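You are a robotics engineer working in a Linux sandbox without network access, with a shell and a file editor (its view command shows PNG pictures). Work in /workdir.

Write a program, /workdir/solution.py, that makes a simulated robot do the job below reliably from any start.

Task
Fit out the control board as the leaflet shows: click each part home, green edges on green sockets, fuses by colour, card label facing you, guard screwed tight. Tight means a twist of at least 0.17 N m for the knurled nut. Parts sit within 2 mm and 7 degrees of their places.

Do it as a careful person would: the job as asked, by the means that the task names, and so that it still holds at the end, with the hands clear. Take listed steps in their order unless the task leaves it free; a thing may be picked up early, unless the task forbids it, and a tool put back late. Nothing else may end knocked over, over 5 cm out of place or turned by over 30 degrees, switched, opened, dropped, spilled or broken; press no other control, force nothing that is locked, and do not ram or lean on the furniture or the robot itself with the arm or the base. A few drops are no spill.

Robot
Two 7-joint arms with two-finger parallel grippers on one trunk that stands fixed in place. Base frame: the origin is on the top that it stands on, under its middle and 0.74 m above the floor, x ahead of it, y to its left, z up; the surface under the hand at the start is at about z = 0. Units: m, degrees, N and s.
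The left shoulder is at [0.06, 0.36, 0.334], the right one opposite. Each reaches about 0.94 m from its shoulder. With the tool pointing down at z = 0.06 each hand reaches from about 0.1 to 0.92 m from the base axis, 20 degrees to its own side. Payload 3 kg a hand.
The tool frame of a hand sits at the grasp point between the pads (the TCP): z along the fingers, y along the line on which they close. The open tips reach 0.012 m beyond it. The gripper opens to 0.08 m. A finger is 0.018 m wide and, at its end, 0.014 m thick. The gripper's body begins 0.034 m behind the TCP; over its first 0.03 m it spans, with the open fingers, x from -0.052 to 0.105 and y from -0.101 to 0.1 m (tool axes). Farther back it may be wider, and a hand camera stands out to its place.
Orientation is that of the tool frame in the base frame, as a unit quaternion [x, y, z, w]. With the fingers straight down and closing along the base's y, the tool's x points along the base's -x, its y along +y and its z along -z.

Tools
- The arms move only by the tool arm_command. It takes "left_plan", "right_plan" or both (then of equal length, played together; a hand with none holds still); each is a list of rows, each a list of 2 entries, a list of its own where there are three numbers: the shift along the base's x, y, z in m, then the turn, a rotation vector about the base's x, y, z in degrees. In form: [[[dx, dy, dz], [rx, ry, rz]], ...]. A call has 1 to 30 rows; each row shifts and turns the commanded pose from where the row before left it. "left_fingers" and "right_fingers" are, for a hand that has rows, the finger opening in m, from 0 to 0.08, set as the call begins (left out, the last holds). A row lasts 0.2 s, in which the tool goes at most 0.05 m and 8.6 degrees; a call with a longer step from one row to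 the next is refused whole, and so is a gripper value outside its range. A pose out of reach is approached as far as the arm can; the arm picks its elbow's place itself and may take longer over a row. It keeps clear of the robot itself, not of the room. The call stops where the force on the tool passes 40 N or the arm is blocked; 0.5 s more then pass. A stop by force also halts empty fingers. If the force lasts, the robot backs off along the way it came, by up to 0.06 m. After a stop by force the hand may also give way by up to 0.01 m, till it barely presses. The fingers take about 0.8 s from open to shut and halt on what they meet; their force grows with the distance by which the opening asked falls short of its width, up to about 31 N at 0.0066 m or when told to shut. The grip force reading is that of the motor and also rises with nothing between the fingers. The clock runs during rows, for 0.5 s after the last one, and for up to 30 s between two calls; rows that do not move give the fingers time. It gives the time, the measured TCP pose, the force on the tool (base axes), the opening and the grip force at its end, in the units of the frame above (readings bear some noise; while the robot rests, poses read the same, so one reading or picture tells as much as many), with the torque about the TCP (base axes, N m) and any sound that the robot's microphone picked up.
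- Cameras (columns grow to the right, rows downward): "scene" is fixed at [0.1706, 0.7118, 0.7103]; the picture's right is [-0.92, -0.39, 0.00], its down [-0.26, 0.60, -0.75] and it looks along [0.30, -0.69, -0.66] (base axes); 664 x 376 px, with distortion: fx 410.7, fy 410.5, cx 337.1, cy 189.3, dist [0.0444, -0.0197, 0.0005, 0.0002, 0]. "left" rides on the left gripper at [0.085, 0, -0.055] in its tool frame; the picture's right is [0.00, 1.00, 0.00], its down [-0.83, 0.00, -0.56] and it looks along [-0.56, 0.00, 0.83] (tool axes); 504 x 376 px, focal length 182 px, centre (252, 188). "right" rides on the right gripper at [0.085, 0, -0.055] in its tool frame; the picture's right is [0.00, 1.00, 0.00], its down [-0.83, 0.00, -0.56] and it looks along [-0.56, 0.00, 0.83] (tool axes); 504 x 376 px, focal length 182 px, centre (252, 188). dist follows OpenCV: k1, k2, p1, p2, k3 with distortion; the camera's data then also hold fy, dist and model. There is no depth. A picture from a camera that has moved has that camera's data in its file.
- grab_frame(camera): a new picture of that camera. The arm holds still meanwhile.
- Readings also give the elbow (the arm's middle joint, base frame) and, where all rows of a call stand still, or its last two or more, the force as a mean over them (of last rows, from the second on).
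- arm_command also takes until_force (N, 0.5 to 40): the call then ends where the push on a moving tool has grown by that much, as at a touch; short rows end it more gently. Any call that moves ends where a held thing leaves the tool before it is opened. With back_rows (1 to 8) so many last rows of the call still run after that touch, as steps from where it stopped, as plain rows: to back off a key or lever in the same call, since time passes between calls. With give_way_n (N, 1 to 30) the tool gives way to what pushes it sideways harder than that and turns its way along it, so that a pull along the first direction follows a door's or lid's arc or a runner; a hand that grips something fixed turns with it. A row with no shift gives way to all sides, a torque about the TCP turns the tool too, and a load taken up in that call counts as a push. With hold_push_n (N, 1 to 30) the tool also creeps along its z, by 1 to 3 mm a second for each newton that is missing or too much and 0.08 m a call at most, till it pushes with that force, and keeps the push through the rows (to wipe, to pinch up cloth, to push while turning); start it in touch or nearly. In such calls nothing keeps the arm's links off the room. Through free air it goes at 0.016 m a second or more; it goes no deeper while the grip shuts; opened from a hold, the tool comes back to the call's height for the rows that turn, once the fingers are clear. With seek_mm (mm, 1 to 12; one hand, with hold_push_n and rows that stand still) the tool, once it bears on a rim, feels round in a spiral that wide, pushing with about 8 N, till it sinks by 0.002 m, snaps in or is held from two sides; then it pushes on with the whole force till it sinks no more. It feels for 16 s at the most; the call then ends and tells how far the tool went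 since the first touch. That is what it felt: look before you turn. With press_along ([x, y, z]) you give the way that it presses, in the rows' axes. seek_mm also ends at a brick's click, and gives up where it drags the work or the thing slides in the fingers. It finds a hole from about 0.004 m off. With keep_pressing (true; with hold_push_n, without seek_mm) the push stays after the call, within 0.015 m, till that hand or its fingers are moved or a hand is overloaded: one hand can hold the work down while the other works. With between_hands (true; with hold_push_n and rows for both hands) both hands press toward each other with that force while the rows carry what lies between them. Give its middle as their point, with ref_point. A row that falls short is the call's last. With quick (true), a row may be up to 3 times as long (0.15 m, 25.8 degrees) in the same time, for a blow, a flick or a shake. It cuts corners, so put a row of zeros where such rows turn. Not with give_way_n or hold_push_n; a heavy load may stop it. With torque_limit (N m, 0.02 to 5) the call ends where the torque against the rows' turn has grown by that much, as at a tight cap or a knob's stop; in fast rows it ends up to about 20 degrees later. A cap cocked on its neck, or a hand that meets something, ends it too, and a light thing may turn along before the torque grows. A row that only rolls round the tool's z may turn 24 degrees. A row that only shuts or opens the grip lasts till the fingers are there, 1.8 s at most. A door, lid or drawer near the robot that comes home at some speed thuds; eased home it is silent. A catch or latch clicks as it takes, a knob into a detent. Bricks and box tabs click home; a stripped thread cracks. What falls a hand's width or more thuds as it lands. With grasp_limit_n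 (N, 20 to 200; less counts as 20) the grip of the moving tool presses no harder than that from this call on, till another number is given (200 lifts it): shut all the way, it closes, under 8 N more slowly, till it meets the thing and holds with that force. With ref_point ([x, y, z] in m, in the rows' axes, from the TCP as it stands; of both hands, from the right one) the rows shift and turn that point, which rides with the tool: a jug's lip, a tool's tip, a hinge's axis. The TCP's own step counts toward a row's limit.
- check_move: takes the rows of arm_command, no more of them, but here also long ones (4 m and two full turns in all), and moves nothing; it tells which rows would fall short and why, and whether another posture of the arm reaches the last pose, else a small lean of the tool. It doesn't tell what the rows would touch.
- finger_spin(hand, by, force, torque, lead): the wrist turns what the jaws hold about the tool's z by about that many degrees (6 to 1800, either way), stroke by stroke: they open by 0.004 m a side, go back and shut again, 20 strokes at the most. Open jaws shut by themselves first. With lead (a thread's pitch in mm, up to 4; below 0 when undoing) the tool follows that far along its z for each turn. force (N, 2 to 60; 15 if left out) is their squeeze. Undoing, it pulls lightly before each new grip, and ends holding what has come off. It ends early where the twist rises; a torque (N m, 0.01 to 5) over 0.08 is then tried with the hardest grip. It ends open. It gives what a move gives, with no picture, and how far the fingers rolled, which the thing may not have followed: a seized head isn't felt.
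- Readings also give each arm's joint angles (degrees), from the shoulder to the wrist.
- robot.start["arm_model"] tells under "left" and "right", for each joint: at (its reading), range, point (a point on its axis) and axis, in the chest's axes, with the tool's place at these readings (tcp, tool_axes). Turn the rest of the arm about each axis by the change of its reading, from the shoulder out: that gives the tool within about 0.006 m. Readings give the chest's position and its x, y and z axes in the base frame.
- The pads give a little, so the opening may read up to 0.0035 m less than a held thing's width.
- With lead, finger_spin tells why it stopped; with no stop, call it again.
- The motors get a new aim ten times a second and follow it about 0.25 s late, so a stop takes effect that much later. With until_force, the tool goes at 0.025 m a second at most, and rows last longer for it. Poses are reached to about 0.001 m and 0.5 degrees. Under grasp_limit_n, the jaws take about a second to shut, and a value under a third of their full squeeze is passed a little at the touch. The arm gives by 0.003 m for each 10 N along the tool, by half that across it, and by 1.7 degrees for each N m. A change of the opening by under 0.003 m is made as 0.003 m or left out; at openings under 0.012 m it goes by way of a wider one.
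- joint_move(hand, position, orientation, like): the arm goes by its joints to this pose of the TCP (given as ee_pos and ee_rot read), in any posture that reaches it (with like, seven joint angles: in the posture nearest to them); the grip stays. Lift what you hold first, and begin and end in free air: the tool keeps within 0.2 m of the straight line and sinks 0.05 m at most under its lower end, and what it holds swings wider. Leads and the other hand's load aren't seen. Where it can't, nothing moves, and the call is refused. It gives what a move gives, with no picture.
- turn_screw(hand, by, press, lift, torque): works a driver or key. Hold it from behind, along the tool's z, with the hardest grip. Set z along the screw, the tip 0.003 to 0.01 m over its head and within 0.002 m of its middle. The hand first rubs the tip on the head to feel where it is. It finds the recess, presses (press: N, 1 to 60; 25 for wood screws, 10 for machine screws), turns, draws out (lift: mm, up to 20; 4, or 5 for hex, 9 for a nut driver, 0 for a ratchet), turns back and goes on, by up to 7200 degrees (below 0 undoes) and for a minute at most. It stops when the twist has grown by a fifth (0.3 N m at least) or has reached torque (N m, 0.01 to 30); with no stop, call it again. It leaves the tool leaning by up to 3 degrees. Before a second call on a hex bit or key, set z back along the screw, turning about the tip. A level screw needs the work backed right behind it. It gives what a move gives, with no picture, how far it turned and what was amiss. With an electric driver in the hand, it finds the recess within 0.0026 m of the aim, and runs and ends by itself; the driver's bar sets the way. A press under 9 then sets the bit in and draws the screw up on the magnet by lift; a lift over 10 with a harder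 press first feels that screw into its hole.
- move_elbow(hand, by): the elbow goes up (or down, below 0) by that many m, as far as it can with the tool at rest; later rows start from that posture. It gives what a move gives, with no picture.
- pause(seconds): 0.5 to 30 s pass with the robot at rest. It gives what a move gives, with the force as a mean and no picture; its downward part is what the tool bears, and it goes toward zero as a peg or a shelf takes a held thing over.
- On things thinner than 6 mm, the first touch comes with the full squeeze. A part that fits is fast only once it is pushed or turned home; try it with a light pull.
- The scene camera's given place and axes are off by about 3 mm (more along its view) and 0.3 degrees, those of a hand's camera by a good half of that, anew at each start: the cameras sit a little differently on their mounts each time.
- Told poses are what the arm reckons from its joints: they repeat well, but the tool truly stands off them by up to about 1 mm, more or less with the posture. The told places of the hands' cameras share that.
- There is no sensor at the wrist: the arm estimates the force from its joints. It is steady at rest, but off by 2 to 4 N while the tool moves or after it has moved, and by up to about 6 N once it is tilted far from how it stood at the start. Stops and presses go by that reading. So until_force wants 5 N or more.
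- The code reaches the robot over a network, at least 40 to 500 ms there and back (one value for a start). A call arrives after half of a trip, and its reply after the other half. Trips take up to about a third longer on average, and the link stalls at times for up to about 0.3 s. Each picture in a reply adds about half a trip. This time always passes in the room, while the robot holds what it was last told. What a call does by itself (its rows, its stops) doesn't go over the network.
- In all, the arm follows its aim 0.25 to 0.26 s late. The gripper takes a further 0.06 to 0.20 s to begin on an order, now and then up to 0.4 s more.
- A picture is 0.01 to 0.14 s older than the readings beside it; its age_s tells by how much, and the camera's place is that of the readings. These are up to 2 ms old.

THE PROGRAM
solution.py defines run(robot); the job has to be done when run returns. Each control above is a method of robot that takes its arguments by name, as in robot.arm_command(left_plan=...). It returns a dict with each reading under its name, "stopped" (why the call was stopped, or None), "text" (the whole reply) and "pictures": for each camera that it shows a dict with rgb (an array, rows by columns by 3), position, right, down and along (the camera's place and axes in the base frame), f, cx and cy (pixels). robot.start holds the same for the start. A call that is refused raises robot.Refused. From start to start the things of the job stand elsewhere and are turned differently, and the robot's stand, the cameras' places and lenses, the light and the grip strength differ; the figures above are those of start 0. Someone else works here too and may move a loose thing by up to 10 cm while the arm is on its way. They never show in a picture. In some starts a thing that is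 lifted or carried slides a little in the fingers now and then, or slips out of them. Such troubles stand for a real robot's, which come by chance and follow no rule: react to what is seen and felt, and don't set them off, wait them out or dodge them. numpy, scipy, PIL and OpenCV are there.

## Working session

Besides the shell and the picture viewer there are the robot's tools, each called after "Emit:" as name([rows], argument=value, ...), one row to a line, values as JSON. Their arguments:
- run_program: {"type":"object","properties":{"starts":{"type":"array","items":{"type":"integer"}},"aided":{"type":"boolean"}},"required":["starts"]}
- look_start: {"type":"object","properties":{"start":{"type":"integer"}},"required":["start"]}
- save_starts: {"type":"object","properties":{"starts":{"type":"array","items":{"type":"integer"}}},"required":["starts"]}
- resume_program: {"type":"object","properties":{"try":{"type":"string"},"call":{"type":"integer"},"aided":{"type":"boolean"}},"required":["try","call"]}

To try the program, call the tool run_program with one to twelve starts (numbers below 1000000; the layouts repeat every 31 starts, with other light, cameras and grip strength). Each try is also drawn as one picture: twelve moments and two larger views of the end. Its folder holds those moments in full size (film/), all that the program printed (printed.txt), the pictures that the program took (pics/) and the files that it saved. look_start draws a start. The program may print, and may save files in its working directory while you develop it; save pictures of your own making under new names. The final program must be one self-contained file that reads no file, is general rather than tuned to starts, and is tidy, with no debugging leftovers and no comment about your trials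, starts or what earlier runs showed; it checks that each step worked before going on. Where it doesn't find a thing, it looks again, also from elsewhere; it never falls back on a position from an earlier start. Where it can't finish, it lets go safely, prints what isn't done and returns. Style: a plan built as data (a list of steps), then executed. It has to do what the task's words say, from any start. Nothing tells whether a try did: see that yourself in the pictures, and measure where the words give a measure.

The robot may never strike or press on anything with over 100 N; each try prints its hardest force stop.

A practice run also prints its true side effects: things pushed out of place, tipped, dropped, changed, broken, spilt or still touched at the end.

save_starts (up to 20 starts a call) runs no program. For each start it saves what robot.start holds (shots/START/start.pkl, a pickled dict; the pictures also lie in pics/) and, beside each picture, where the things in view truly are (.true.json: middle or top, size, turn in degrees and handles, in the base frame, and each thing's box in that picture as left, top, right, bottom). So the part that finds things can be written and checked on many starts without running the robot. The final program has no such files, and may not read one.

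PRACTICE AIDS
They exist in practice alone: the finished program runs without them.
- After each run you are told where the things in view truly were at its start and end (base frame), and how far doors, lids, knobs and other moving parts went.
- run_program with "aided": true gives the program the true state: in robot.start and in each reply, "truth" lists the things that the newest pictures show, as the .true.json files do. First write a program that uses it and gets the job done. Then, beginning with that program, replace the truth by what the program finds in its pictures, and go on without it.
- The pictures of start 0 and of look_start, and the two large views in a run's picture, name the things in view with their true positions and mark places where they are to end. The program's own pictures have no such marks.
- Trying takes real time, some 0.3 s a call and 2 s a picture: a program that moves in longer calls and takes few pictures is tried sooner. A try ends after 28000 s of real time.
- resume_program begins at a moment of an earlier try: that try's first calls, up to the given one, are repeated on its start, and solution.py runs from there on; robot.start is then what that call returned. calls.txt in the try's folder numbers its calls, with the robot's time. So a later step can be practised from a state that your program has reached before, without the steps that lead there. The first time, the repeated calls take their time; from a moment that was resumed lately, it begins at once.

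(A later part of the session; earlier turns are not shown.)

```bash
cd /workdir && cat src/d_models.py
```

```text
# ---------------------------------------------------------------- the things (millimetres, z up from the table)

PCB_TOP, SOCKET_TOP, CARD_SLOT_TOP, POST_TOP, STUD_TOP = 14.6, 23.1, 28.6, 46, 62


def socket(material, x, y, outer, inner, top=SOCKET_TOP, sides=None):
    inside, outside = rectangle(x, y, *inner), rectangle(x, y, *outer)
    body = tube(sides or material, outside, inside, PCB_TOP, top - 0.2) + box('slot', x, y, *inner, PCB_TOP, PCB_TOP + 1)
    return body + tube(material, outside, inside, top - 0.2, top)


def socket_pair(x, y, apart):
    return joined(*[socket(colour, x, y + side * apart / 2, (23.1, 5.2), (20.7, 2.4))
                    for colour, side in (('green', 1), ('black', -1))])


DRIVER_YS = [-56, -28, 0, 28, 56]
FRONT_X, MODULE_Y, BLUE_Y, YELLOW_Y, CARD_Y, POST_Y = -58, -8, 72, 38, -62, 85
BOARD_MESH = joined(
    box('white', -28, 0, 135.2, 209.6, 0, 3.2), box('red', -28, 0, 120, 196, 13, PCB_TOP),
    box('black', -29, -29, 13.8, 13.8, PCB_TOP, 16), box('white', -30, -47, 4, 10, PCB_TOP, 17.3),
    *[socket_pair(0, y, 12.7) + rod('steel', 24, y, 7, PCB_TOP, 20.7) for y in DRIVER_YS],
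    socket_pair(FRONT_X, MODULE_Y, 22.9),
    socket('blue', FRONT_X, BLUE_Y, (10, 24.4), (3.2, 16.7)), socket('yellow', FRONT_X, YELLOW_Y, (10, 24.4), (3.2, 16.7)),
    socket('white', FRONT_X, CARD_Y, (8, 30.2), (4.3, 26.2), CARD_SLOT_TOP, 'mirror'),
    *[rod('mirror', 0, y, 10.2, PCB_TOP, POST_TOP - 0.2, 6) + rod('brass', 0, y, 10.2, POST_TOP - 0.2, POST_TOP, 6)
      + rod('steel', 0, y, 6, POST_TOP, STUD_TOP) + box('white', -28, np.sign(y) * 116, 23.2, 21.6, 0, 3.2)
      for y in (-POST_Y, POST_Y)])
BOARD_BLOCKS = [
    block(-28, 0, 120, 196, 0, PCB_TOP), block(-28, 0, 138, 212, 0, 3), block(-28, 0, 26, 256, 0, 3), block(-29, -37, 14, 30, 0, 17),
    block(0, 0, 24, 130, 0, SOCKET_TOP), block(24, 0, 8, 120, 0, 20.7), block(FRONT_X, MODULE_Y, 24, 29, 0, SOCKET_TOP),
    block(FRONT_X, 55, 10, 59, 0, SOCKET_TOP), block(FRONT_X, CARD_Y, 8, 30.2, 0, CARD_SLOT_TOP),
    *[block(0, y, 0, 0, 0, STUD_TOP, 5) for y in (-POST_Y, POST_Y)]]

RACK_FLOOR = 4.8
RACK_SLOTS = [(-50, 17, 12.5), (0, 17, 12.5), (50, 26, 18)]          # x, length, top
RACK_MESH = joined(box('white', 0, 0, 150, 32, 0, RACK_FLOOR), *[
    tube('white', rectangle(x, 0, long + 6, 10), rectangle(x, 0, long, 3), RACK_FLOOR, top, 'slot')
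    for x, long, top in RACK_SLOTS])
CARD_IN_RACK = at(50, 0, RACK_FLOOR)
RACK_BLOCKS = [block(0, 0, 150, 32, 0, RACK_FLOOR)] + [block(x, 0, long + 6, 10, 0, top) for x, long, top in RACK_SLOTS]

LEAFLET_FACE = at(-96.5, 0, 0, Ry(30))          # its z runs up the sheet, which leans away
LEAFLET_MESH = box('white', 1, 0, 2, 420, 0, 306).placed(LEAFLET_FACE) + box('white', 76, 0, 41, 420, 0, 265)
LEAFLET_BLOCKS = placed([block(22, 0, 56, 440, 0, 312)], LEAFLET_FACE) + [block(76, 0, 60, 440, 0, 270)]
LEAFLET_PICTURES = [(136, 224, 100, 55), (0, 220, 82, 42), (-155, 217, 88, 45), (139, 130, 110, 55), (19, 130, 95, 52),
                    (-135, 125, 66, 32), (136, 34, 66, 32), (0, 48, 98, 50), (-135, 43, 98, 55)]

STAND_MESH = joined(
    rod('black', 0, 0, 98, 0, 70, 12), box('black', -28, 0, 186, 48, 70, 104), rod('black', 0, 0, 50, 104, 500),
    *[rod('white', 50, y, 170, 0, 420, 12) + box('white', -20, y, 150, 190, 0, 20) for y in (-360, 360)])
MAST_BLOCKS = [block(0, 0, 0, 0, 0, 84, 50), block(-28, 0, 186, 48, 84, 104), block(0, 0, 0, 0, 0, 1000, 27)]
BASE_BLOCKS = [b for y in (-360, 360) for b in (block(20, y, 80, 0, 0, 140, 72), block(-20, y, 150, 190, 0, 20),
                                                block(60, y, 0, 0, 140, 400, 70))]


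def pin_rows(apart):
    """The green and the black pin row of a plug-in part."""
    return joined(*[
        joined(box(colour, x, 0, 2.6, 20.4, 6, 8.2), box(colour, x, 0, 2.5, 20.4, 10.2, 12.1),
               *[box('pin', x, (i - 3.5) * 2.54, 0.9, 0.9, 0, 6) for i in range(8)])
        for colour, x in (('green', -apart / 2), ('black', apart / 2))])


def fuse_mesh(colour):
    return joined(box(colour, 0, 0, 18, 4, 6.4, 17), box(colour, 0, 0, 19, 5.2, 17, 19.4),
                  *[box('steel', x, 0, 5.3, 0.8, 0, 6.4) for x in (-4.7, 4.7)])


DRIVER_MESH = joined(
    pin_rows(12.7), box('white', 0, 0, 15.2, 20.6, 8.2, 10.2), box('mint', -7.65, 0, 0.1, 20.4, 8.2, 10.2),
    box('blue', 0, 0, 9, 13.2, 10.2, 13.8), *[box('blue', 0, i * 3, 9, 1.2, 13.8, 23.9) for i in range(-2, 3)])
MODULE_MESH = joined(pin_rows(22.9), box('navy', 0, 0, 25.4, 32, 8.2, 10.2), box('steel', 0, -3, 17, 16.2, 10.2, 12.7))
CARD_MESH = box('black', 0, 0, 24, 2.1, 0, 32) + box('label', 0, -1.1, 21, 0.1, 8.5, 30.5)
NUT_MESH = joined(*[tube('brass', circle(0, 0, wide, 16), circle(0, 0, 6.1, 16), z0, z1, 'slot')
                    for wide, z0, z1 in ((12, 0, 4.5), (23.8, 4.5, 14.3))])
GUARD_MESH = joined(
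    *[box('teal', 0, y, 155, 4.5, 0, 10) for y in (-16.75, 16.75)],
    *[box('teal', x, 0, 3.7, 29, 0, 10) for x in (-75.65, -42.5, -14.2, 14.2, 42.5, 75.65)],
    *[tube('teal', circle(x, 0, 22.6), circle(x, 0, 7.5), 0, 10) for x in (-POST_Y, POST_Y)])


CAMERA = at(85, 0, -55, np.array([[0, 1, 0], [-0.827, 0, -0.5622], [-0.5622, 0, 0.827]]).T)     # in the tool frame


def pads_mesh(opening):
    return joined(*[box('pad', 0, side * (opening / 2 / MM + 7), 18, 14, -7, 11) for side in (-1, 1)])


def knuckles_mesh(opening):
    """The rest of what a hand's camera sees of that hand, in the tool frame."""
    return joined(box('white', 0, 0, 42, 200, -90, -34),
                  *[box('white', 0, side * (opening / 2 / MM + 16), 20, 21, -36, -7) for side in (-1, 1)])


def hand_blocks(opening):
    """The fingers, body, camera, camera mount and flange, in the tool frame."""
    gap = opening / 2 / MM
    fingers = [block(0, side * (gap + out), 18, thick, z0, z1) for side in (-1, 1)
               for out, thick, z0, z1 in ((7, 14, -7, 12), (12, 16, -20, -7), (17, 20, -36, -20))]
    body = [block(0, 0, 48, 204, -66, -33), block(0, 0, 62, 204, -106, -62), block(0, 0, 96, 96, -160, -104)]
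    return fingers + body + placed([block(0, 0, 48, 48, -28, 2)], CAMERA) + [block(55, 0, 70, 46, -95, -58), block(-37, 0, 30, 44, -90, -41)]


SPARE = 0.012           # how much wider than a part the jaws open, where there is room


@dataclass(eq=False)
class Grasp:
    """The tool's pose in a part's frame, and the part's width between the jaws."""
    pose: Pose
    width: float
    cost: float = 0.0
    slack: float = 0.0          # how much narrower it may get as it turns square to the pads
    leeway: float = 3 * MM      # how much higher it may be taken
    spare: float = SPARE

    @property
    def opening(self):
        return self.width + self.spare


def grasp(tcp, along, camera, width, cost=0.0):
    """A grasp with the fingers pointing along one axis and the camera standing out toward another."""
    return Grasp(at(*tcp, np.array([camera, np.cross(along, camera), along]).T), width * MM, cost)


def grasps_from_above(z, width, yaws=(0, 180), tilt=0):
    """Grasps with the TCP at the height z, closing along the part's y, leaning about a point near the pads' middle."""
    return [Grasp(at(0, 0, z - 4, Rz(yaw) @ Ry(tilt) @ DOWN).backed(4 * MM), width * MM, 1.5 * abs(tilt)) for yaw in yaws]


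def grasps_from_beside(axis, reach, z, width, lean=0):
    """Grasps of a part's lower end from either side, which leave its top to the other hand."""
    c, s = np.cos(np.radians(lean)), np.sin(np.radians(lean))
    return [grasp(out * reach + z * Z, s * Z - c * out, -c * Z - s * out, width) for out in (axis, -axis)]


def grasps_from_below(axis, z, width):
    return [grasp(z * Z, Z, side * np.cross(axis, Z), width, 20) for side in (1, -1)]


@dataclass(eq=False)
class Kind:
    """A kind of thing. A part's frame has z up from its lower end as it sits on the board."""
    name: str
    mesh: Mesh
    rests: list                                     # (way it can lie, degrees after which it looks the same again)
    fitting: list = field(default_factory=list)     # grasps in which it can be put in its place
    passing: list = field(default_factory=list)     # grasps from which the other hand can take it in one of those
    yaws: tuple = (0,)                              # the turns with which it fits its place
    blocks: list = None

    def __post_init__(self):
        self.corners = np.unique(self.mesh.quads.reshape(-1, 3), axis=0)
        self.middle = (self.corners.min(0) + self.corners.max(0)) / 2
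        size, quads = np.ptp(self.corners, axis=0), self.mesh.quads
        self.edges = np.unique(np.linspace(quads, np.roll(quads, 1, axis=1), 9).reshape(-1, 3).round(4), axis=0)
        self.core = self.middle + size * list(itertools.product(np.linspace(-0.25, 0.25, 5), repeat=3))
        self.blocks = self.blocks or [Block(Pose(self.middle), size / 2)]

    def settled(self, pose):
        """The pose in which it comes to rest when it is let go on the table."""
        R = pose.R
        up = max((Rz(yaw) @ rest[2] for rest, _ in self.rests for yaw in self.yaws), key=lambda up: up @ R[2])
        tipping = turn_by(np.degrees(np.arccos(min(up @ R[2], 1))) * unit(np.cross(up, R[2])))
        return self.lying(R @ tipping if up @ R[2] > 0.5 else R, pose @ self.middle)

    def lying(self, R, spot, level=0.0):
        """Its pose when it rests at that level, turned by R, with its middle over the spot."""
        x, y = np.asarray(spot[:2]) - (R @ self.middle)[:2]
        return Pose((x, y, level - (self.corners @ R[2]).min()), R)


ROUND = tuple(range(0, 360, 15))

DRIVER = Kind(
    'stepper driver', DRIVER_MESH,
    [(R, 360) for R in (Ry(105) @ Rz(180), Ry(105), UPRIGHT, Rx(180), Rx(105), Rx(-105))],
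    grasps_from_above(26.5, 12.5),
    grasps_from_beside(X, 7.2, 3.4, 20.4) + grasps_from_beside(Y, 6, 1.8, 15.2, 5) + grasps_from_below(Y, 0.4, 20.4))
BLUE_FUSE, YELLOW_FUSE = (Kind(
    colour + ' fuse', fuse_mesh(colour), [(Rx(87), 360), (UPRIGHT, 180), (Rx(180), 180), (Ry(88), 360)],
    grasps_from_above(26.2, 4.6),
    grasps_from_beside(Y, 10, 2.6, 17.5, 2) + grasps_from_beside(X, 7, 2, 4.6) + grasps_from_below(X, -0.5, 17.5), (0, 180))
    for colour in ('blue', 'yellow'))
MODULE = Kind(
    'wireless module', MODULE_MESH, [(R, 360) for R in (UPRIGHT, Rx(180), Ry(88), Ry(-88))],
    grasps_from_above(17.7, 31.6), grasps_from_below(X, 0, 25.6))
CARD = Kind(
    'memory card', CARD_MESH, [(Rx(90), 180)] + [(R, 360) for R in (Rx(-90), UPRIGHT, Rx(180), Ry(90), Ry(-90))],
    [grasp for tilt in (0, 15, -15, 30, -30, 45) for grasp in grasps_from_above(31.2 + abs(tilt) / 15, 2.1, tilt=tilt)],
    grasps_from_beside(Y, 12, 7, 24, 2) + grasps_from_beside(X, 9, 4, 2.1) + grasps_from_below(Y, 0, 2.1))
END_FOR_END = at(0, 0, 32, Ry(180))
LABEL_VIEW = Grasp(at(0, 0, 16, Rx(15) @ Rz(90) @ DOWN).backed(0.06), 0.05)         # whence a camera sees the card's label
GUARD = Kind('guard', GUARD_MESH, [(UPRIGHT, 180)], grasps_from_above(14.5, 37.6), yaws=(0, 180))
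NUT = Kind(
    'knurled nut', NUT_MESH, [(UPRIGHT, 1), (Rx(180), 1), (Ry(90), 360)], grasps_from_above(14.5, 24.6, ROUND),
    grasps_from_beside(X, 8, 5, 24.6, 30) + grasps_from_below(X, 0, 24.6) + grasps_from_below(Y, 0, 24.6),
    blocks=[block(0, 0, 0, 0, 0, 14, 12.4)])
SMALL_KINDS = [DRIVER, BLUE_FUSE, YELLOW_FUSE, MODULE, NUT]
BOARD = Kind('board', BOARD_MESH, [(UPRIGHT, 360)], blocks=BOARD_BLOCKS)
RACK = Kind('rack', RACK_MESH, [(UPRIGHT, 180)], blocks=RACK_BLOCKS)
LEAFLET = Kind('leaflet', LEAFLET_MESH, [(UPRIGHT, 360)], blocks=LEAFLET_BLOCKS)


@dataclass(eq=False)
class Thing:
    kind: Kind
    pose: Pose
    share: float = 1.0          # of the edges round it that its model explains
    amount: float = 0.0

    @property
    def mesh(self):
        return self.kind.mesh.placed(self.pose)

    @property
    def blocks(self):
        return placed(self.kind.blocks, self.pose)

    @property
    def middle(self):
        return self.pose @ self.kind.middle

    @property
    def level(self):
        """How high above the table it rests."""
        lowest = (self.pose @ self.kind.corners)[:, 2].min()
        return lowest if lowest > 2 * MM else 0.0

    @property
    def merit(self):
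        """The evidence for it, marked down unless it lies in its usual way."""
        return self.amount * (1.0 if self.pose.R[2] @ self.kind.rests[0][0][2] > 0.9 else 0.85)
```

```bash
cd /workdir && cat src/e_seeing.py
```

```text
# ---------------------------------------------------------------- finding things

TABLE_LOW, TABLE_HIGH = np.array([0.0, -0.60]), np.array([0.72, 0.68])                         # the part that is searched


def table_colour(pictures):
    return np.median(np.vstack([picture['rgb'][:240:4, ::4].reshape(-1, 3) for picture in pictures]), 0)


def hand_view(picture, opening, mount, white):
    """A hand camera's picture as a View. It also bears the tool's pose and the jaws' opening."""
    u, _, vt = np.linalg.svd([picture['right'], picture['down'], picture['along']])
    R = u @ vt
    tool = Pose(picture['position'], R.T) @ CAMERA.inverse()
    view = View((picture['rgb'] / white).astype(np.float32), picture['position'] + R.T @ mount, R, picture['f'],
                (picture['cx'], picture['cy']), (pads_mesh(opening) + knuckles_mesh(opening)).placed(tool))
    view.tool, view.opening = tool, opening
    return view


def contrast(view, others):
    """How each pixel differs from the bare table round it, in opponent colours, and where nothing is in the way."""
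    clear = ~covered(view, view.blocker + others, 4)
    table = np.ones_like(view.image)
    for tint, low, high, sigma in ((0.16, 0.5, 1.5, 40), (0.10, 0.72, 1.13, 14)):
        ratio = view.image / table
        plain = np.ptp(ratio, axis=2) / ratio.mean(2).clip(0.05) < tint
        weight = (clear & plain & (ratio.mean(2) > low) & (ratio.mean(2) < high)).astype(np.float32)[..., None]
        sums = cv2.resize(blurred(shrunk(np.dstack([view.image * weight, weight]), 4), sigma / 4), tuple(view.size))
        table = (sums[..., :3] + 0.02 * table) / (sums[..., 3:] + 0.02)
    return (view.image / table - 1) @ OPPONENT.T * clear[..., None], clear


def discount(view, known):
    """Notes what lies behind any small part in the picture, and takes what that accounts for off its contrast."""
    labels = view.render(known, view.whole)
    colours = np.zeros((labels.max() + 1, 3), np.float32)
    for label in np.unique(labels[view.clear & (labels > 0)]):
        colours[label] = np.median(view.seen[view.clear & (labels == label)], 0)
    view.behind, kernel = colours[labels], np.ones((3, 3), np.uint8)
    view.odd = view.seen - view.seen.clip(cv2.erode(view.behind, kernel), cv2.dilate(view.behind, kernel))


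def sampled(image, pixels):
    pixels = (pixels - 0.5).astype(np.float32)
    return cv2.remap(image, pixels[..., 0], pixels[..., 1], cv2.INTER_LINEAR)


def best_first(things):
    return sorted(things, key=lambda thing: -thing.merit)


def at_rest(kind, spot, level=0.0, step=18):
    """The kind in each of its rests and turns, lying at that level over the spot."""
    return [Thing(kind, kind.lying(Rz(yaw) @ rest, spot, level)) for rest, period in kind.rests for yaw in range(0, period, step)]


def tumbled(kind, spot):
    """The kind in every attitude in which it may come to lie on other things, with its middle at the spot."""
    if kind is GUARD:
        turns = [Rz(yaw) @ Ry(pitch) for yaw in range(0, 180, 6) for pitch in range(-21, 22, 7)]
    else:
        turns = [Rz(yaw) @ Ry(tilt) @ Rz(roll) for yaw in range(0, 360, 24) for tilt in range(0, 181, 30)
                 for roll in range(0, 360 if tilt % 180 and kind is not NUT else 1, 30 if 30 < tilt < 150 else 45)]
    return [Thing(kind, Pose(spot - R @ kind.middle, R)) for R in turns]


def matches(view, guesses, reach, fine=2):
    """Each of the guesses, which share a spot, at its best place within reach of that; the best first."""
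    width, reach = np.array([0.007, reach]) * view.f / norm(view.p - guesses[0].middle)
    reach = int(reach) + 1
    odd = (view.odd - blurred(view.odd, width)) * view.clear[..., None]
    odd = cv2.copyMakeBorder(odd, reach, reach, reach, reach, cv2.BORDER_CONSTANT)
    found = []
    for thing in guesses:
        mesh, middle = thing.mesh, thing.middle
        low, high = window = view.window(mesh, int(1.5 * width))
        if (high - low).min() < 5:
            continue
        colours = (expected_colours(mesh) - 1) @ OPPONENT.T - view.behind[low[1]:high[1], low[0]:high[0]].mean((0, 1))
        colours[0] = 0
        template = shrunk(np.take(colours, view.render(mesh, window, fine), axis=0), fine)
        template = blurred(template, LENS_BLUR) - blurred(template, width)
        around = odd[low[1]:high[1] + 2 * reach, low[0]:high[0] + 2 * reach]
        _, overlap, _, place = cv2.minMaxLoc(cv2.matchTemplate(around, template, cv2.TM_CCORR))
        energy = float((template ** 2).sum()) + 1e-6
        gain = np.clip(overlap / energy, 0.5, 1.2)
        moved = view.point_at(view.project(middle) + np.array(place) - reach, middle[2])
        found.append(Thing(thing.kind, thing.pose.shifted(moved - middle), amount=gain * (2 * overlap - gain * energy)))
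    return best_first(found)


GREENS = [MATERIALS.index('green'), MATERIALS.index('mint')]
LYING = (8, 8, 0.5, 15)                 # how far a fit may go: mm along x, y, z, then degrees about z, x, y
LEANING = (8, 8, 4, 15, 12, 12)


def refined(views, thing, spread=LYING, scales=(1.6, 1.0, 0.6, 0.6), fine=3, context=NOTHING, sunk=lambda points: 0):
    """The thing fitted to the pictures. sunk tells by how much its corners would have to rise to lie on their support."""
    middle = thing.middle
    pixel = min(norm(view.p - middle) / view.f for view in views)
    turn = np.degrees(pixel / np.linalg.norm(thing.kind.corners - thing.kind.middle, axis=1).max())

    def posed(x):
        R = turn_by(np.r_[x[4:], 0]) @ Rz(x[3]) if len(x) > 4 else Rz(x[3])
        pose = Pose(middle + x[:3] * MM, R) @ thing.pose.shifted(-middle)
        return pose.raised(sunk(pose @ thing.kind.corners))

    steps = np.array([pixel / MM] * 3 + [turn] * 3)[:len(spread)] * 0.6
    x, share, amount = fit_model(views, lambda x: thing.kind.mesh.placed(posed(x)), spread, steps, scales, fine, context)
    return Thing(thing.kind, posed(x), share, amount)


def refined_in_hand(view, load, context=NOTHING):
    """The load, which can only slide and swing between the pads, fitted to its own hand's picture."""
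    bare = View(view.image, view.p, view.R, view.f, view.centre, knuckles_mesh(view.opening).placed(view.tool))
    context += pads_mesh(view.opening).placed(view.tool)
    swing = np.degrees(0.4 * MM / np.linalg.norm(load.pose @ load.kind.corners, axis=1).max())

    def fitted(guess, scales, fine):
        def posed(x):
            return Pose(x[:3] * MM, Ry(x[3])) @ guess

        x, share, amount = fit_model([bare], lambda x: load.kind.mesh.placed(view.tool @ posed(x)), (1, 0.3, 1.3, 1),
                                     np.array([0.4, 0.4, 0.4, swing]), scales, fine, context)
        return Thing(load.kind, posed(x), share, amount)

    across = unit(np.cross(Y, load.middle - CAMERA.p))
    rough = [fitted(load.pose.shifted(across * slide * MM), (1.6, 1.0), 2) for slide in (0, -2, 2, -4, 4, -6.5, 6.5)]
    best = max(rough, key=lambda fit: fit.share - 10 * norm(fit.middle - load.middle))
    return fitted(best.pose, (1.0, 0.6, 0.6), 3)


def mark_fit(view, thing):
    """How well the picture bears out the thing's marks: a green and a black edge, or a light label."""
    mesh = thing.mesh
    window = view.window(mesh, 1)
    if (window[1] - window[0]).min() < 3:
        return 0.0
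    materials = view.render(mesh + Mesh(view.blocker.quads, 0 * view.blocker.labels), window, 2) // 6
    red, green, blue = view.crop(window).transpose(2, 0, 1)
    if thing.kind is CARD:
        wanted, seen = np.float32(materials == MATERIALS.index('label')), green - 0.7
    else:
        wanted = np.isin(materials, GREENS) - np.float32(materials == MATERIALS.index('black'))
        seen = (green - np.maximum(red, blue)) / (green + 0.1) - 0.15
    return float((shrunk(wanted, 2) * seen.clip(-0.15, 0.15)).sum())


def turned_about(thing):
    return replace(thing, pose=thing.pose @ Pose(R=Rz(180)))


def is_turned_about(views, thing, evidence):
    """Whether the pictures show the thing's marks on the other side than its pose has them."""
    keyed = thing.kind in (DRIVER, MODULE, CARD)
    return keyed and sum(mark_fit(view, turned_about(thing)) - mark_fit(view, thing) for view in views) > evidence


def right_way_round(views, thing, evidence=2):
    return turned_about(thing) if is_turned_about(views, thing, evidence) else thing


def colours_agree(views, thing):
    """Whether the pictures have the thing's own tints where it lies, rather than those of what is behind it."""
    tints = ((expected_colours(thing.mesh) - 1) @ OPPONENT.T)[:, 1:]
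    with_it = without = 0
    for view in views:
        labels = view.render(thing.mesh, view.whole)
        seen = view.seen[labels > 0, 1:]
        with_it += norm(seen - tints[labels[labels > 0]])
        without += norm(seen - view.behind[labels > 0, 1:])
    return with_it < 0.75 * without


def distinct(things, count):
    """The first few of the things that aren't near copies of one before them."""
    kept = []
    for thing in things:
        if not any(other.kind is thing.kind and norm(turn_between(other.pose.R, thing.pose.R)) < 25
                   and norm(other.middle - thing.middle) < 0.012 for other in kept):
            kept.append(thing)
        if len(kept) == count:
            break
    return kept


def best_views(views, point, count):
    """The pictures that show the point largest, with nothing of the hand before it."""
    def shows(view):
        u, v = view.project(point).astype(int)
        return 8 < u < view.size[0] - 8 and 8 < v < view.size[1] - 8 and view.clear[v - 6:v + 7, u - 6:u + 7].all()

    return sorted(filter(shows, views), key=lambda view: norm(view.p - point))[:count]


def find_leaflet(views, others):
    """The leaflet's pose, from the red pictures printed on it; the other things' red doesn't count."""
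    y, z = np.meshgrid(np.arange(-203, 210, 14), np.arange(7, 306, 14))
    red = np.any([(abs(y - py) < wide / 2) & (abs(z - pz) < high / 2) for py, pz, wide, high in LEAFLET_PICTURES], 0)
    points = LEAFLET_FACE @ (np.stack([0 * y, y, z], -1).reshape(-1, 3) * MM)
    weights = red.ravel() - red.mean()
    maps = []
    for view in views:
        redness = (view.image[..., 0] - view.image[..., 1:].max(2)) / (view.image[..., 0] + 0.2)
        maps.append(np.clip(redness * 6 - 0.5, 0, 1) * ~covered(view, view.blocker + others, 3))
    best = np.array([[0.60, 0.05, 0.0]])
    for spans, counts, sigma, keep in (((0.1, 0.45, 24), (11, 31, 9), 4, 25), ((0.012, 0.015, 3), (5, 3, 3), 2, 4),
                                       ((0.004, 0.008, 1.5), (5, 5, 5), 1.5, 1)):
        around = list(itertools.product(*[np.linspace(-s, s, n) for s, n in zip(spans, counts)]))
        tries = (best[:, None] + around).reshape(-1, 3)
        world = (points @ Rz(tries[:, 2]).transpose(0, 2, 1) + (tries * [1, 1, 0])[:, None]).astype(np.float32)
        scores = sum(sampled(blurred(red_map, sigma), view.project(world)) @ weights for view, red_map in zip(views, maps))
        best = tries[np.argsort(-scores)[:keep]]
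    return Pose(best[0] * [1, 1, 0], Rz(best[0, 2]))


def pixel_grid(view):
    return np.dstack(np.meshgrid(*map(np.arange, view.size))) + 0.5


def plan_view(views):
    """The pictures merged into one from straight above, two millimetres to the pixel."""
    size = np.round((TABLE_HIGH - TABLE_LOW)[::-1] / 0.002).astype(int)
    middle = (TABLE_HIGH + TABLE_LOW) / 2
    plan = View(np.zeros((size[1], size[0], 3), np.float32), np.r_[middle, 20.0], np.array([[0, 1.0, 0], [1, 0, 0], [0, 0, -1]]),
                20 / 0.002, size / 2)
    points = plan.point_at(pixel_grid(plan), 0.007)
    layers = np.array([sampled(view.odd, view.project(points)) for view in views])
    weights = np.array([(sampled(view.clear.astype(np.float32), view.project(points)) > 0.99)
                        / np.linalg.norm(points - view.p, axis=2) ** 6 for view in views])
    plan.seen = ((layers * weights[..., None]).sum(0) / (weights.sum(0)[..., None] + 1e-9)).astype(np.float32)
    plan.clear = weights.sum(0) > 0
    discount(plan, NOTHING)
    return plan


def find_large(views, plan, kind, step):
    """The one board, rack or guard anywhere on the table."""
    guesses = matches(plan, at_rest(kind, plan.p, step=step), 0.64, fine=1)
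    fits = [refined(near, guess, scales=(2.5, 1.5, 0.8, 0.6), fine=2) for guess in distinct(guesses, 4)
            if (near := best_views(views, guess.middle, 2))]
    return max(fits, key=lambda thing: thing.share, default=None)


def coloured(view):
    return np.hypot(view.seen[..., 1], view.seen[..., 2]) > 0.13


def covered(view, mesh, margin):
    return grown(view.render(mesh, view.whole) > 0, margin)


def small_spots(view, mask):
    """The middles of the mask's patches that have about the size of a part."""
    merged = cv2.morphologyEx(mask.astype(np.uint8), cv2.MORPH_CLOSE, np.ones((3, 3), np.uint8))
    _, _, stats, middles = cv2.connectedComponentsWithStats(merged)
    spots = []
    for (_, _, wide, high, area), middle in zip(stats[1:], middles[1:]):
        spot = view.point_at(middle + 0.5, 0.007)
        pixel = norm(spot - view.p) / view.f / MM
        if area * pixel ** 2 > 35 and max(wide, high) * pixel < 62:
            spots.append(spot)
    return spots


def lying_or_leaning(views, thing, context):
    """The thing fitted to the pictures, with another tilt and height only if that explains them much better."""
    lying = refined(views, thing, LYING, (0.8, 0.6), context=context)
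    leaning = refined(views, lying, LEANING, (1.2, 0.8, 0.8, 0.6), context=context)
    return leaning if leaning.amount > 1.1 * lying.amount else lying


def recognised(views, kinds, spot, level, context, reach=0.012):
    """What lies at the spot, and how: pairs of pictures suggest poses, until all of them bear one out."""
    fits = []
    for first in range(0, len(views), 2):
        pair, rough = views[first:first + 2], []
        for kind in kinds:
            found = [distinct(matches(view, at_rest(kind, spot, level), reach), 4) for view in pair]
            rough += [refined(pair, guess, LEANING if level else LYING, (1.2, 0.8), 2, context)
                      for guess in distinct(itertools.chain(*zip(*found)), 3 if len(kinds) > 1 else 5)]
        fits += [refined(views, fit, LYING, (0.8, 0.6, 0.6), 3, context) for fit in distinct(best_first(rough), 3)]
        if any(fit.share > 0.6 for fit in fits):
            break
    return right_way_round(views, best_first(fits)[0]) if fits else None


def tinted(colours, kind):
    """Where the colours have one of the kind's own tints; for the card, where they are black."""
    strength = np.hypot(colours[..., 1], colours[..., 2])
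    if kind is CARD:
        return (colours[..., 0] < -0.5) & (strength < 0.08)
    tints = [(OPPONENT @ COLOURS[MATERIALS[material]])[1:] for material in np.unique(kind.mesh.labels // 6)]
    return np.any([colours[..., 1:] @ unit(tint) > np.maximum(0.1, 0.87 * strength) for tint in tints if norm(tint) > 0.2], 0)


def changed(view, earlier):
    """Where the view differs from an earlier one from the same place, and from what is known to be there."""
    pixels, kernel = earlier.project(view.point_at(pixel_grid(view), 0.01)), np.ones((2, 2), np.uint8)
    before = sampled(earlier.seen, pixels + 0.5)
    change = view.seen - view.seen.clip(cv2.erode(before, kernel), cv2.dilate(before, kernel))
    return (np.linalg.norm([change, view.odd], axis=3).min(0) > 0.17) & (sampled(np.float32(earlier.clear), pixels) > 0.99)


def stray_spots(pairs, kind, parts, count):
    """The points where most pairs of views show something new; in front of the known parts, only in the kind's tints."""
    places = np.array(list(itertools.product(np.arange(0.0, 0.66, 0.005), np.arange(-0.58, 0.6, 0.005), [0.0])))
    points, size = places[:, None] + np.arange(0.004, 0.08, 0.004)[:, None] * Z, np.ptp(kind.corners, axis=0).max()
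    votes, seeing = np.zeros((2, *points.shape[:2]))
    for view, earlier in pairs:
        own = tinted(view.seen, kind) & ~grown(tinted(view.behind, kind), 2)
        new = changed(view, earlier) & view.clear & (own | ~covered(view, parts, 3))
        pixels = view.project(points)
        votes += np.sqrt(sampled(blurred(np.float32(new), 0.2 * size * view.f / view.p[2]), pixels))
        seeing += sampled(np.float32(view.clear), pixels)
    votes, points, spots = (votes / (seeing + 1.5)).ravel(), points.reshape(-1, 3), []
    while len(spots) < count and votes.max() > 0.12:
        spots.append(points[votes.argmax()])
        votes[np.linalg.norm((points - spots[-1]) * [1, 1, 0.3], axis=1) < 0.8 * size] = 0
    return spots


def found_tumbled(views, kind, spot, context, sunk):
    """The kind fitted to the pictures near the spot, however it lies there."""
    reach = np.ptp(kind.corners, axis=0).max() / 3
    found = [distinct(matches(view, tumbled(kind, spot), reach), 5) for view in views[:3]]
    rough = [refined(views[:3], guess, LEANING, (2.0, 1.4, 1.0, 0.8), 2, context, sunk)
             for guess in distinct(itertools.chain(*zip(*found)), 10)]
    fits = [refined(views, fit, LEANING, (1.2, 0.8, 0.6, 0.6), 3, context, sunk) for fit in distinct(best_first(rough), 3)]
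    return right_way_round(views, best_first(fits)[0]) if fits else None


def card_in_rack(views, rack):
    """The rack, turned so that its long slot is where a card fits the pictures best, and the card upright in it."""
    near, found = best_views(views, rack.middle, 4), []
    for holder in (rack, turned_about(rack)):
        card = Thing(CARD, holder.pose @ CARD_IN_RACK)
        card = turned_about(card) if card.pose.R[0, 1] < 0 else card
        fit = refined(near, card, scales=(0.8, 0.6), context=holder.mesh)
        card = turned_about(card) if is_turned_about(views, fit, 2) else card
        found.append((holder, replace(card, share=fit.share, amount=fit.amount)))
    return max(found, key=lambda pair: pair[1].amount)
```

```bash
cd /workdir && cat src/f_table.py
```

```text
# ---------------------------------------------------------------- what is on the table

TABLE_TOP = [block(400, 0, 2000, 4000, -100, 0)]
UNSEEN = [block(400, -1120, 1600, 1000, 0, 280), block(400, 1200, 1600, 1000, 0, 280)]
BEFORE_LOOKING = [block(750, 0, 400, 1400, 0, 265), block(1180, 0, 1000, 4000, 0, 1000), block(400, 0, 2000, 4000, 0, 120)]


def clutter_blocks(views, plan, unexplained, tile=20):
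    """Blocks round the other things on the table, as high as the pictures allow them to be."""
    points = plan.point_at(pixel_grid(plan), 0)
    opinions = [((grown(coloured(view) | (view.seen[..., 0] < -0.55), 1) * 2 - 1) * view.clear).astype(np.float32)
                for view in views]
    heights = np.zeros(unexplained.shape)
    for z in np.arange(0.01, 0.16, 0.015):
        votes = np.array([sampled(opinion, view.project(points + z * Z)) for view, opinion in zip(views, opinions)])
        heights[unexplained & (votes.min(0) > -0.5) & ((votes > 0.5).sum(0) > 1)] = z
    blocks = []
    for row, column in itertools.product(*[range(0, size, tile) for size in heights.shape]):
        part = np.s_[row:row + tile, column:column + tile]
        solid = points[part][heights[part] > 0] / MM
        if len(solid) > 8:
            middle, span = (solid.min(0) + solid.max(0)) / 2, np.ptp(solid, axis=0) + 4
            blocks.append(block(*middle[:2], *span[:2], 0, heights[part].max() / MM + 12))
    return blocks


class Table:
    """What is known of the things on the table."""

    def __init__(self):
        self.leaflet = self.board = self.rack = None
        self.loose, self.seated, self.clutter = [], [], BEFORE_LOOKING
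        self.first_views = []
        self.foreign = {}           # for each kind, the clutter that was there while no part of the kind was missing

    def things(self, *without):
        known = (self.leaflet, self.board, self.rack, *self.seated, *self.loose)
        return [thing for thing in known if thing and thing not in without]

    def blocks(self, *without):
        near = [b for thing in self.things(*without) for b in thing.blocks]
        return MAST_BLOCKS + BASE_BLOCKS + UNSEEN + self.clutter + near

    def loose_ones(self, kind):
        return [thing for thing in self.loose if thing.kind is kind]

    def context(self, without=None):
        return joined(*[thing.mesh for thing in self.things(without) if thing.kind is not LEAFLET])

    def prepare(self, view, without=None):
        """Gives the view its contrast against the bare table and against the known things on it."""
        view.seen, view.clear = contrast(view, STAND_MESH + self.leaflet.mesh)
        discount(view, self.context(without))
        return view

    def gap(self, spot, *things):
        """How far the spot is from the things, seen from above."""
        return gaps_to([[*spot[:2], 1.5 * MM]], [b for thing in things if thing for b in thing.blocks])[0]

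    def is_at_place(self, thing, step):
        return norm(thing.pose.p - self.board.pose @ step.seat.p) < step.rim + 3 * MM

    def floor(self, points):
        """The height of the board, the rack's floor or the table under the points."""
        plates = [holder.blocks[0] for holder in (self.board, self.rack) if holder]
        return np.max([2 * b.half[2] * (abs(b.pose.inverse() @ points) < b.half - 2 * MM)[..., :2].all(-1) for b in plates], 0)

    def sunk(self, corners):
        """How far a thing with these corners is sunk into what it lies on. From beside, it may reach under the board."""
        floors = np.minimum(self.floor(corners), self.floor(corners.mean(0)) + RACK_FLOOR * MM)
        return (floors - corners[:, 2]).max(initial=0)

    def resting(self, thing):
        return replace(thing, pose=thing.pose.raised(self.sunk(thing.pose @ thing.kind.corners)))

    def steadied(self, views, thing, without=None):
        """The thing; or if it is close enough to the board or the rack for that, the thing as it may lean there."""
        if thing and self.gap(thing.middle, self.board, self.rack) < 0.014:
            return lying_or_leaning(views, thing, self.context(without))
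        return thing

    def survey(self, views, wanted):
        """Finds the board, the leaflet, the rack and the wanted parts, and takes all else for clutter."""
        self.rack, self.loose = None, []
        self.leaflet = Thing(LEAFLET, find_leaflet(views, self.context()))
        plan = plan_view([self.prepare(view) for view in views])
        odd = coloured(plan) & plan.clear
        self.board = self.board or believed(find_large(views, plan, BOARD, 8))
        if not self.board:
            return
        aside = covered(plan, self.board.mesh, 2)
        plan.clear &= ~aside
        if GUARD in wanted and (guard := believed(find_large(views, plan, GUARD, 6))):
            self.loose.append(self.steadied(best_views(views, guard.middle, 3), guard))
            aside |= covered(plan, guard.mesh, 2)
        aside |= grown(cv2.morphologyEx((odd & ~aside).astype(np.uint8), cv2.MORPH_OPEN, np.ones((26, 3), np.uint8)), 10)
        plan.clear &= ~aside
        self.rack = believed(find_large(views, plan, RACK, 6))
        plan = plan_view([self.prepare(view) for view in views])
        plan.clear &= ~aside
        self.find_small(views, plan, wanted)
        known = covered(plan, self.context(), 8)
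        wall = placed([block(640, 0, 1000, 4000, 0, 1000)], Pose(self.leaflet.pose.p))
        clutter = clutter_blocks(views, plan, grown(odd & ~known, 4) & ~known)
        self.foreign.update({kind: clutter for kind in wanted if not self.missing(kind, wanted)})
        self.clutter, self.first_views = clutter + wall, self.first_views or views

    def find_small(self, views, plan, wanted):
        """Finds the wanted parts by their colours or else by any contrast, and the next one also where it may have fallen."""
        if CARD in wanted and self.rack:
            self.rack, card = card_in_rack(views, self.rack)
            self.keep([card], wanted)
        found = list(self.search_studs(views)) if wanted[0] is NUT else []
        found += self.search_table(views, plan, coloured(plan), SMALL_KINDS, wanted)
        self.keep(found, wanted, 0.5)
        striking = np.linalg.norm(plan.seen, axis=2) > 0.3
        pale = list(self.search_table(views, plan, striking, SMALL_KINDS + [CARD], wanted))
        self.keep(pale, wanted, 0.7)
        if self.missing(wanted[0], wanted):
            found += self.search_strays(views, wanted[0])
        self.keep(found + [thing for thing in pale if thing.kind is CARD], wanted)

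    def missing(self, kind, wanted):
        return wanted.count(kind) - len(self.loose_ones(kind))

    def keep(self, things, wanted, share=0.35):
        """Takes the surest of the things for the wanted parts, if they explain that share of the edges round them."""
        for thing in sorted((thing for thing in things if thing.share > share), key=lambda thing: -thing.share):
            foreign = thing.share < 0.6 and gaps_to([thing.middle], self.foreign.get(thing.kind, []))[0] == 0
            known = any(norm(thing.middle - other.middle) < 0.01 for other in self.loose + self.seated)
            if self.missing(thing.kind, wanted) and not (foreign or known):
                self.loose.append(self.resting(thing))

    def recognise(self, views, kinds, spot):
        near = best_views(views, spot, 4)
        return self.steadied(near, recognised(near, kinds, spot, self.floor(spot), self.context()))

    def search_table(self, views, plan, mask, kinds, wanted):
        """What might be a missing part of those kinds, in the plan's patches that no known part accounts for."""
        kinds = [kind for kind in kinds if self.missing(kind, wanted)]
        spots = [spot for spot in small_spots(plan, mask & plan.clear) if kinds and self.gap(spot, *self.loose) > 2 * MM]
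        return filter(None, [self.recognise(views, kinds, spot) for spot in spots])

    def search_studs(self, views):
        """What might be a nut that has been left on a stud."""
        for y in (-POST_Y, POST_Y):
            guess = Thing(NUT, self.board.pose @ at(0, y, STUD_TOP - 2))
            near = best_views(views, guess.middle, 4)
            found = refined(near, guess, (1, 1, 3, 1), context=self.context())
            if colours_agree(near, found):
                yield found

    def search_strays(self, views, kind):
        """What might be a part of the kind that has fallen, however and on whatever it has come to rest."""
        pairs = [(self.prepare(view), first) for view in views for first in self.first_views if norm(view.p - first.p) < 0.01]
        for spot in stray_spots(pairs, kind, joined(*[thing.mesh for thing in self.loose + self.seated]), 3):
            near = best_views(views, spot, 5)
            fits = [found_tumbled(near, kind, spot, self.context(), self.sunk), self.recognise(views, [kind], spot)]
            yield from (fit for fit in fits if fit and (fit.share > 0.5 or colours_agree(near, fit)))

    def seen_again(self, view, thing):
        """The loose thing as a closer picture shows it, at or near the place where it was; None if it is gone."""
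        views, context = [self.prepare(view, thing)], self.context(thing)
        if thing.kind is CARD and self.rack and norm(self.rack.pose @ CARD_IN_RACK.p - thing.pose.p) < 0.003:
            return self.seen_by_rack(views, thing)
        fits = [right_way_round(views, refined(views, thing, context=context), 8)]
        if fits[0].share < (0.55 if thing.level < 0.01 else 0.3) or thing.kind is NUT:
            fits.append(recognised(views, [thing.kind], thing.middle, thing.level, context, 0.025))
        seen = max(filter(None, fits), key=lambda fit: fit.merit * (1.05 if fit is fits[0] else 1))
        return self.resting(seen) if believed(seen) or (seen.share > 0.12 and colours_agree(views, seen)) else None

    def seen_by_rack(self, views, card):
        """The card in its slot. Edge on it looks much like an empty slot, so the rack round it tells where it is."""
        in_slot = self.rack.pose.inverse() @ card.pose
        rack = believed(refined(views, self.rack, scales=(2.5, 1.6, 1.0, 0.6, 0.6), fine=2, context=card.mesh))
        self.rack = rack or self.rack
        return rack and replace(card, pose=rack.pose @ in_slot)

    def free_spots(self, origin, count):
        """Places on the bare table with room for a part and the fingers round it, the handiest first."""
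        spots = np.array(list(itertools.product(np.arange(0.16, 0.50, 0.02), np.arange(-0.42, 0.43, 0.02), [0.0])))
        spots = spots[gaps_to(spots, self.blocks(), 0.05) > 0.042]
        kept = []
        for spot in sorted(spots, key=lambda spot: norm(spot - (0.34, 0, 0)) + 0.3 * norm(spot - origin)):
            if len(kept) < count and all(norm(spot - other) > 0.07 for other in kept):
                kept.append(spot)
        return kept


def believed(thing):
    """The thing, if its model explains enough of the edges round it. The board and the rack bear much else."""
    return thing if thing and thing.share > (0.15 if thing.kind in (BOARD, RACK) else 0.35) else None
```

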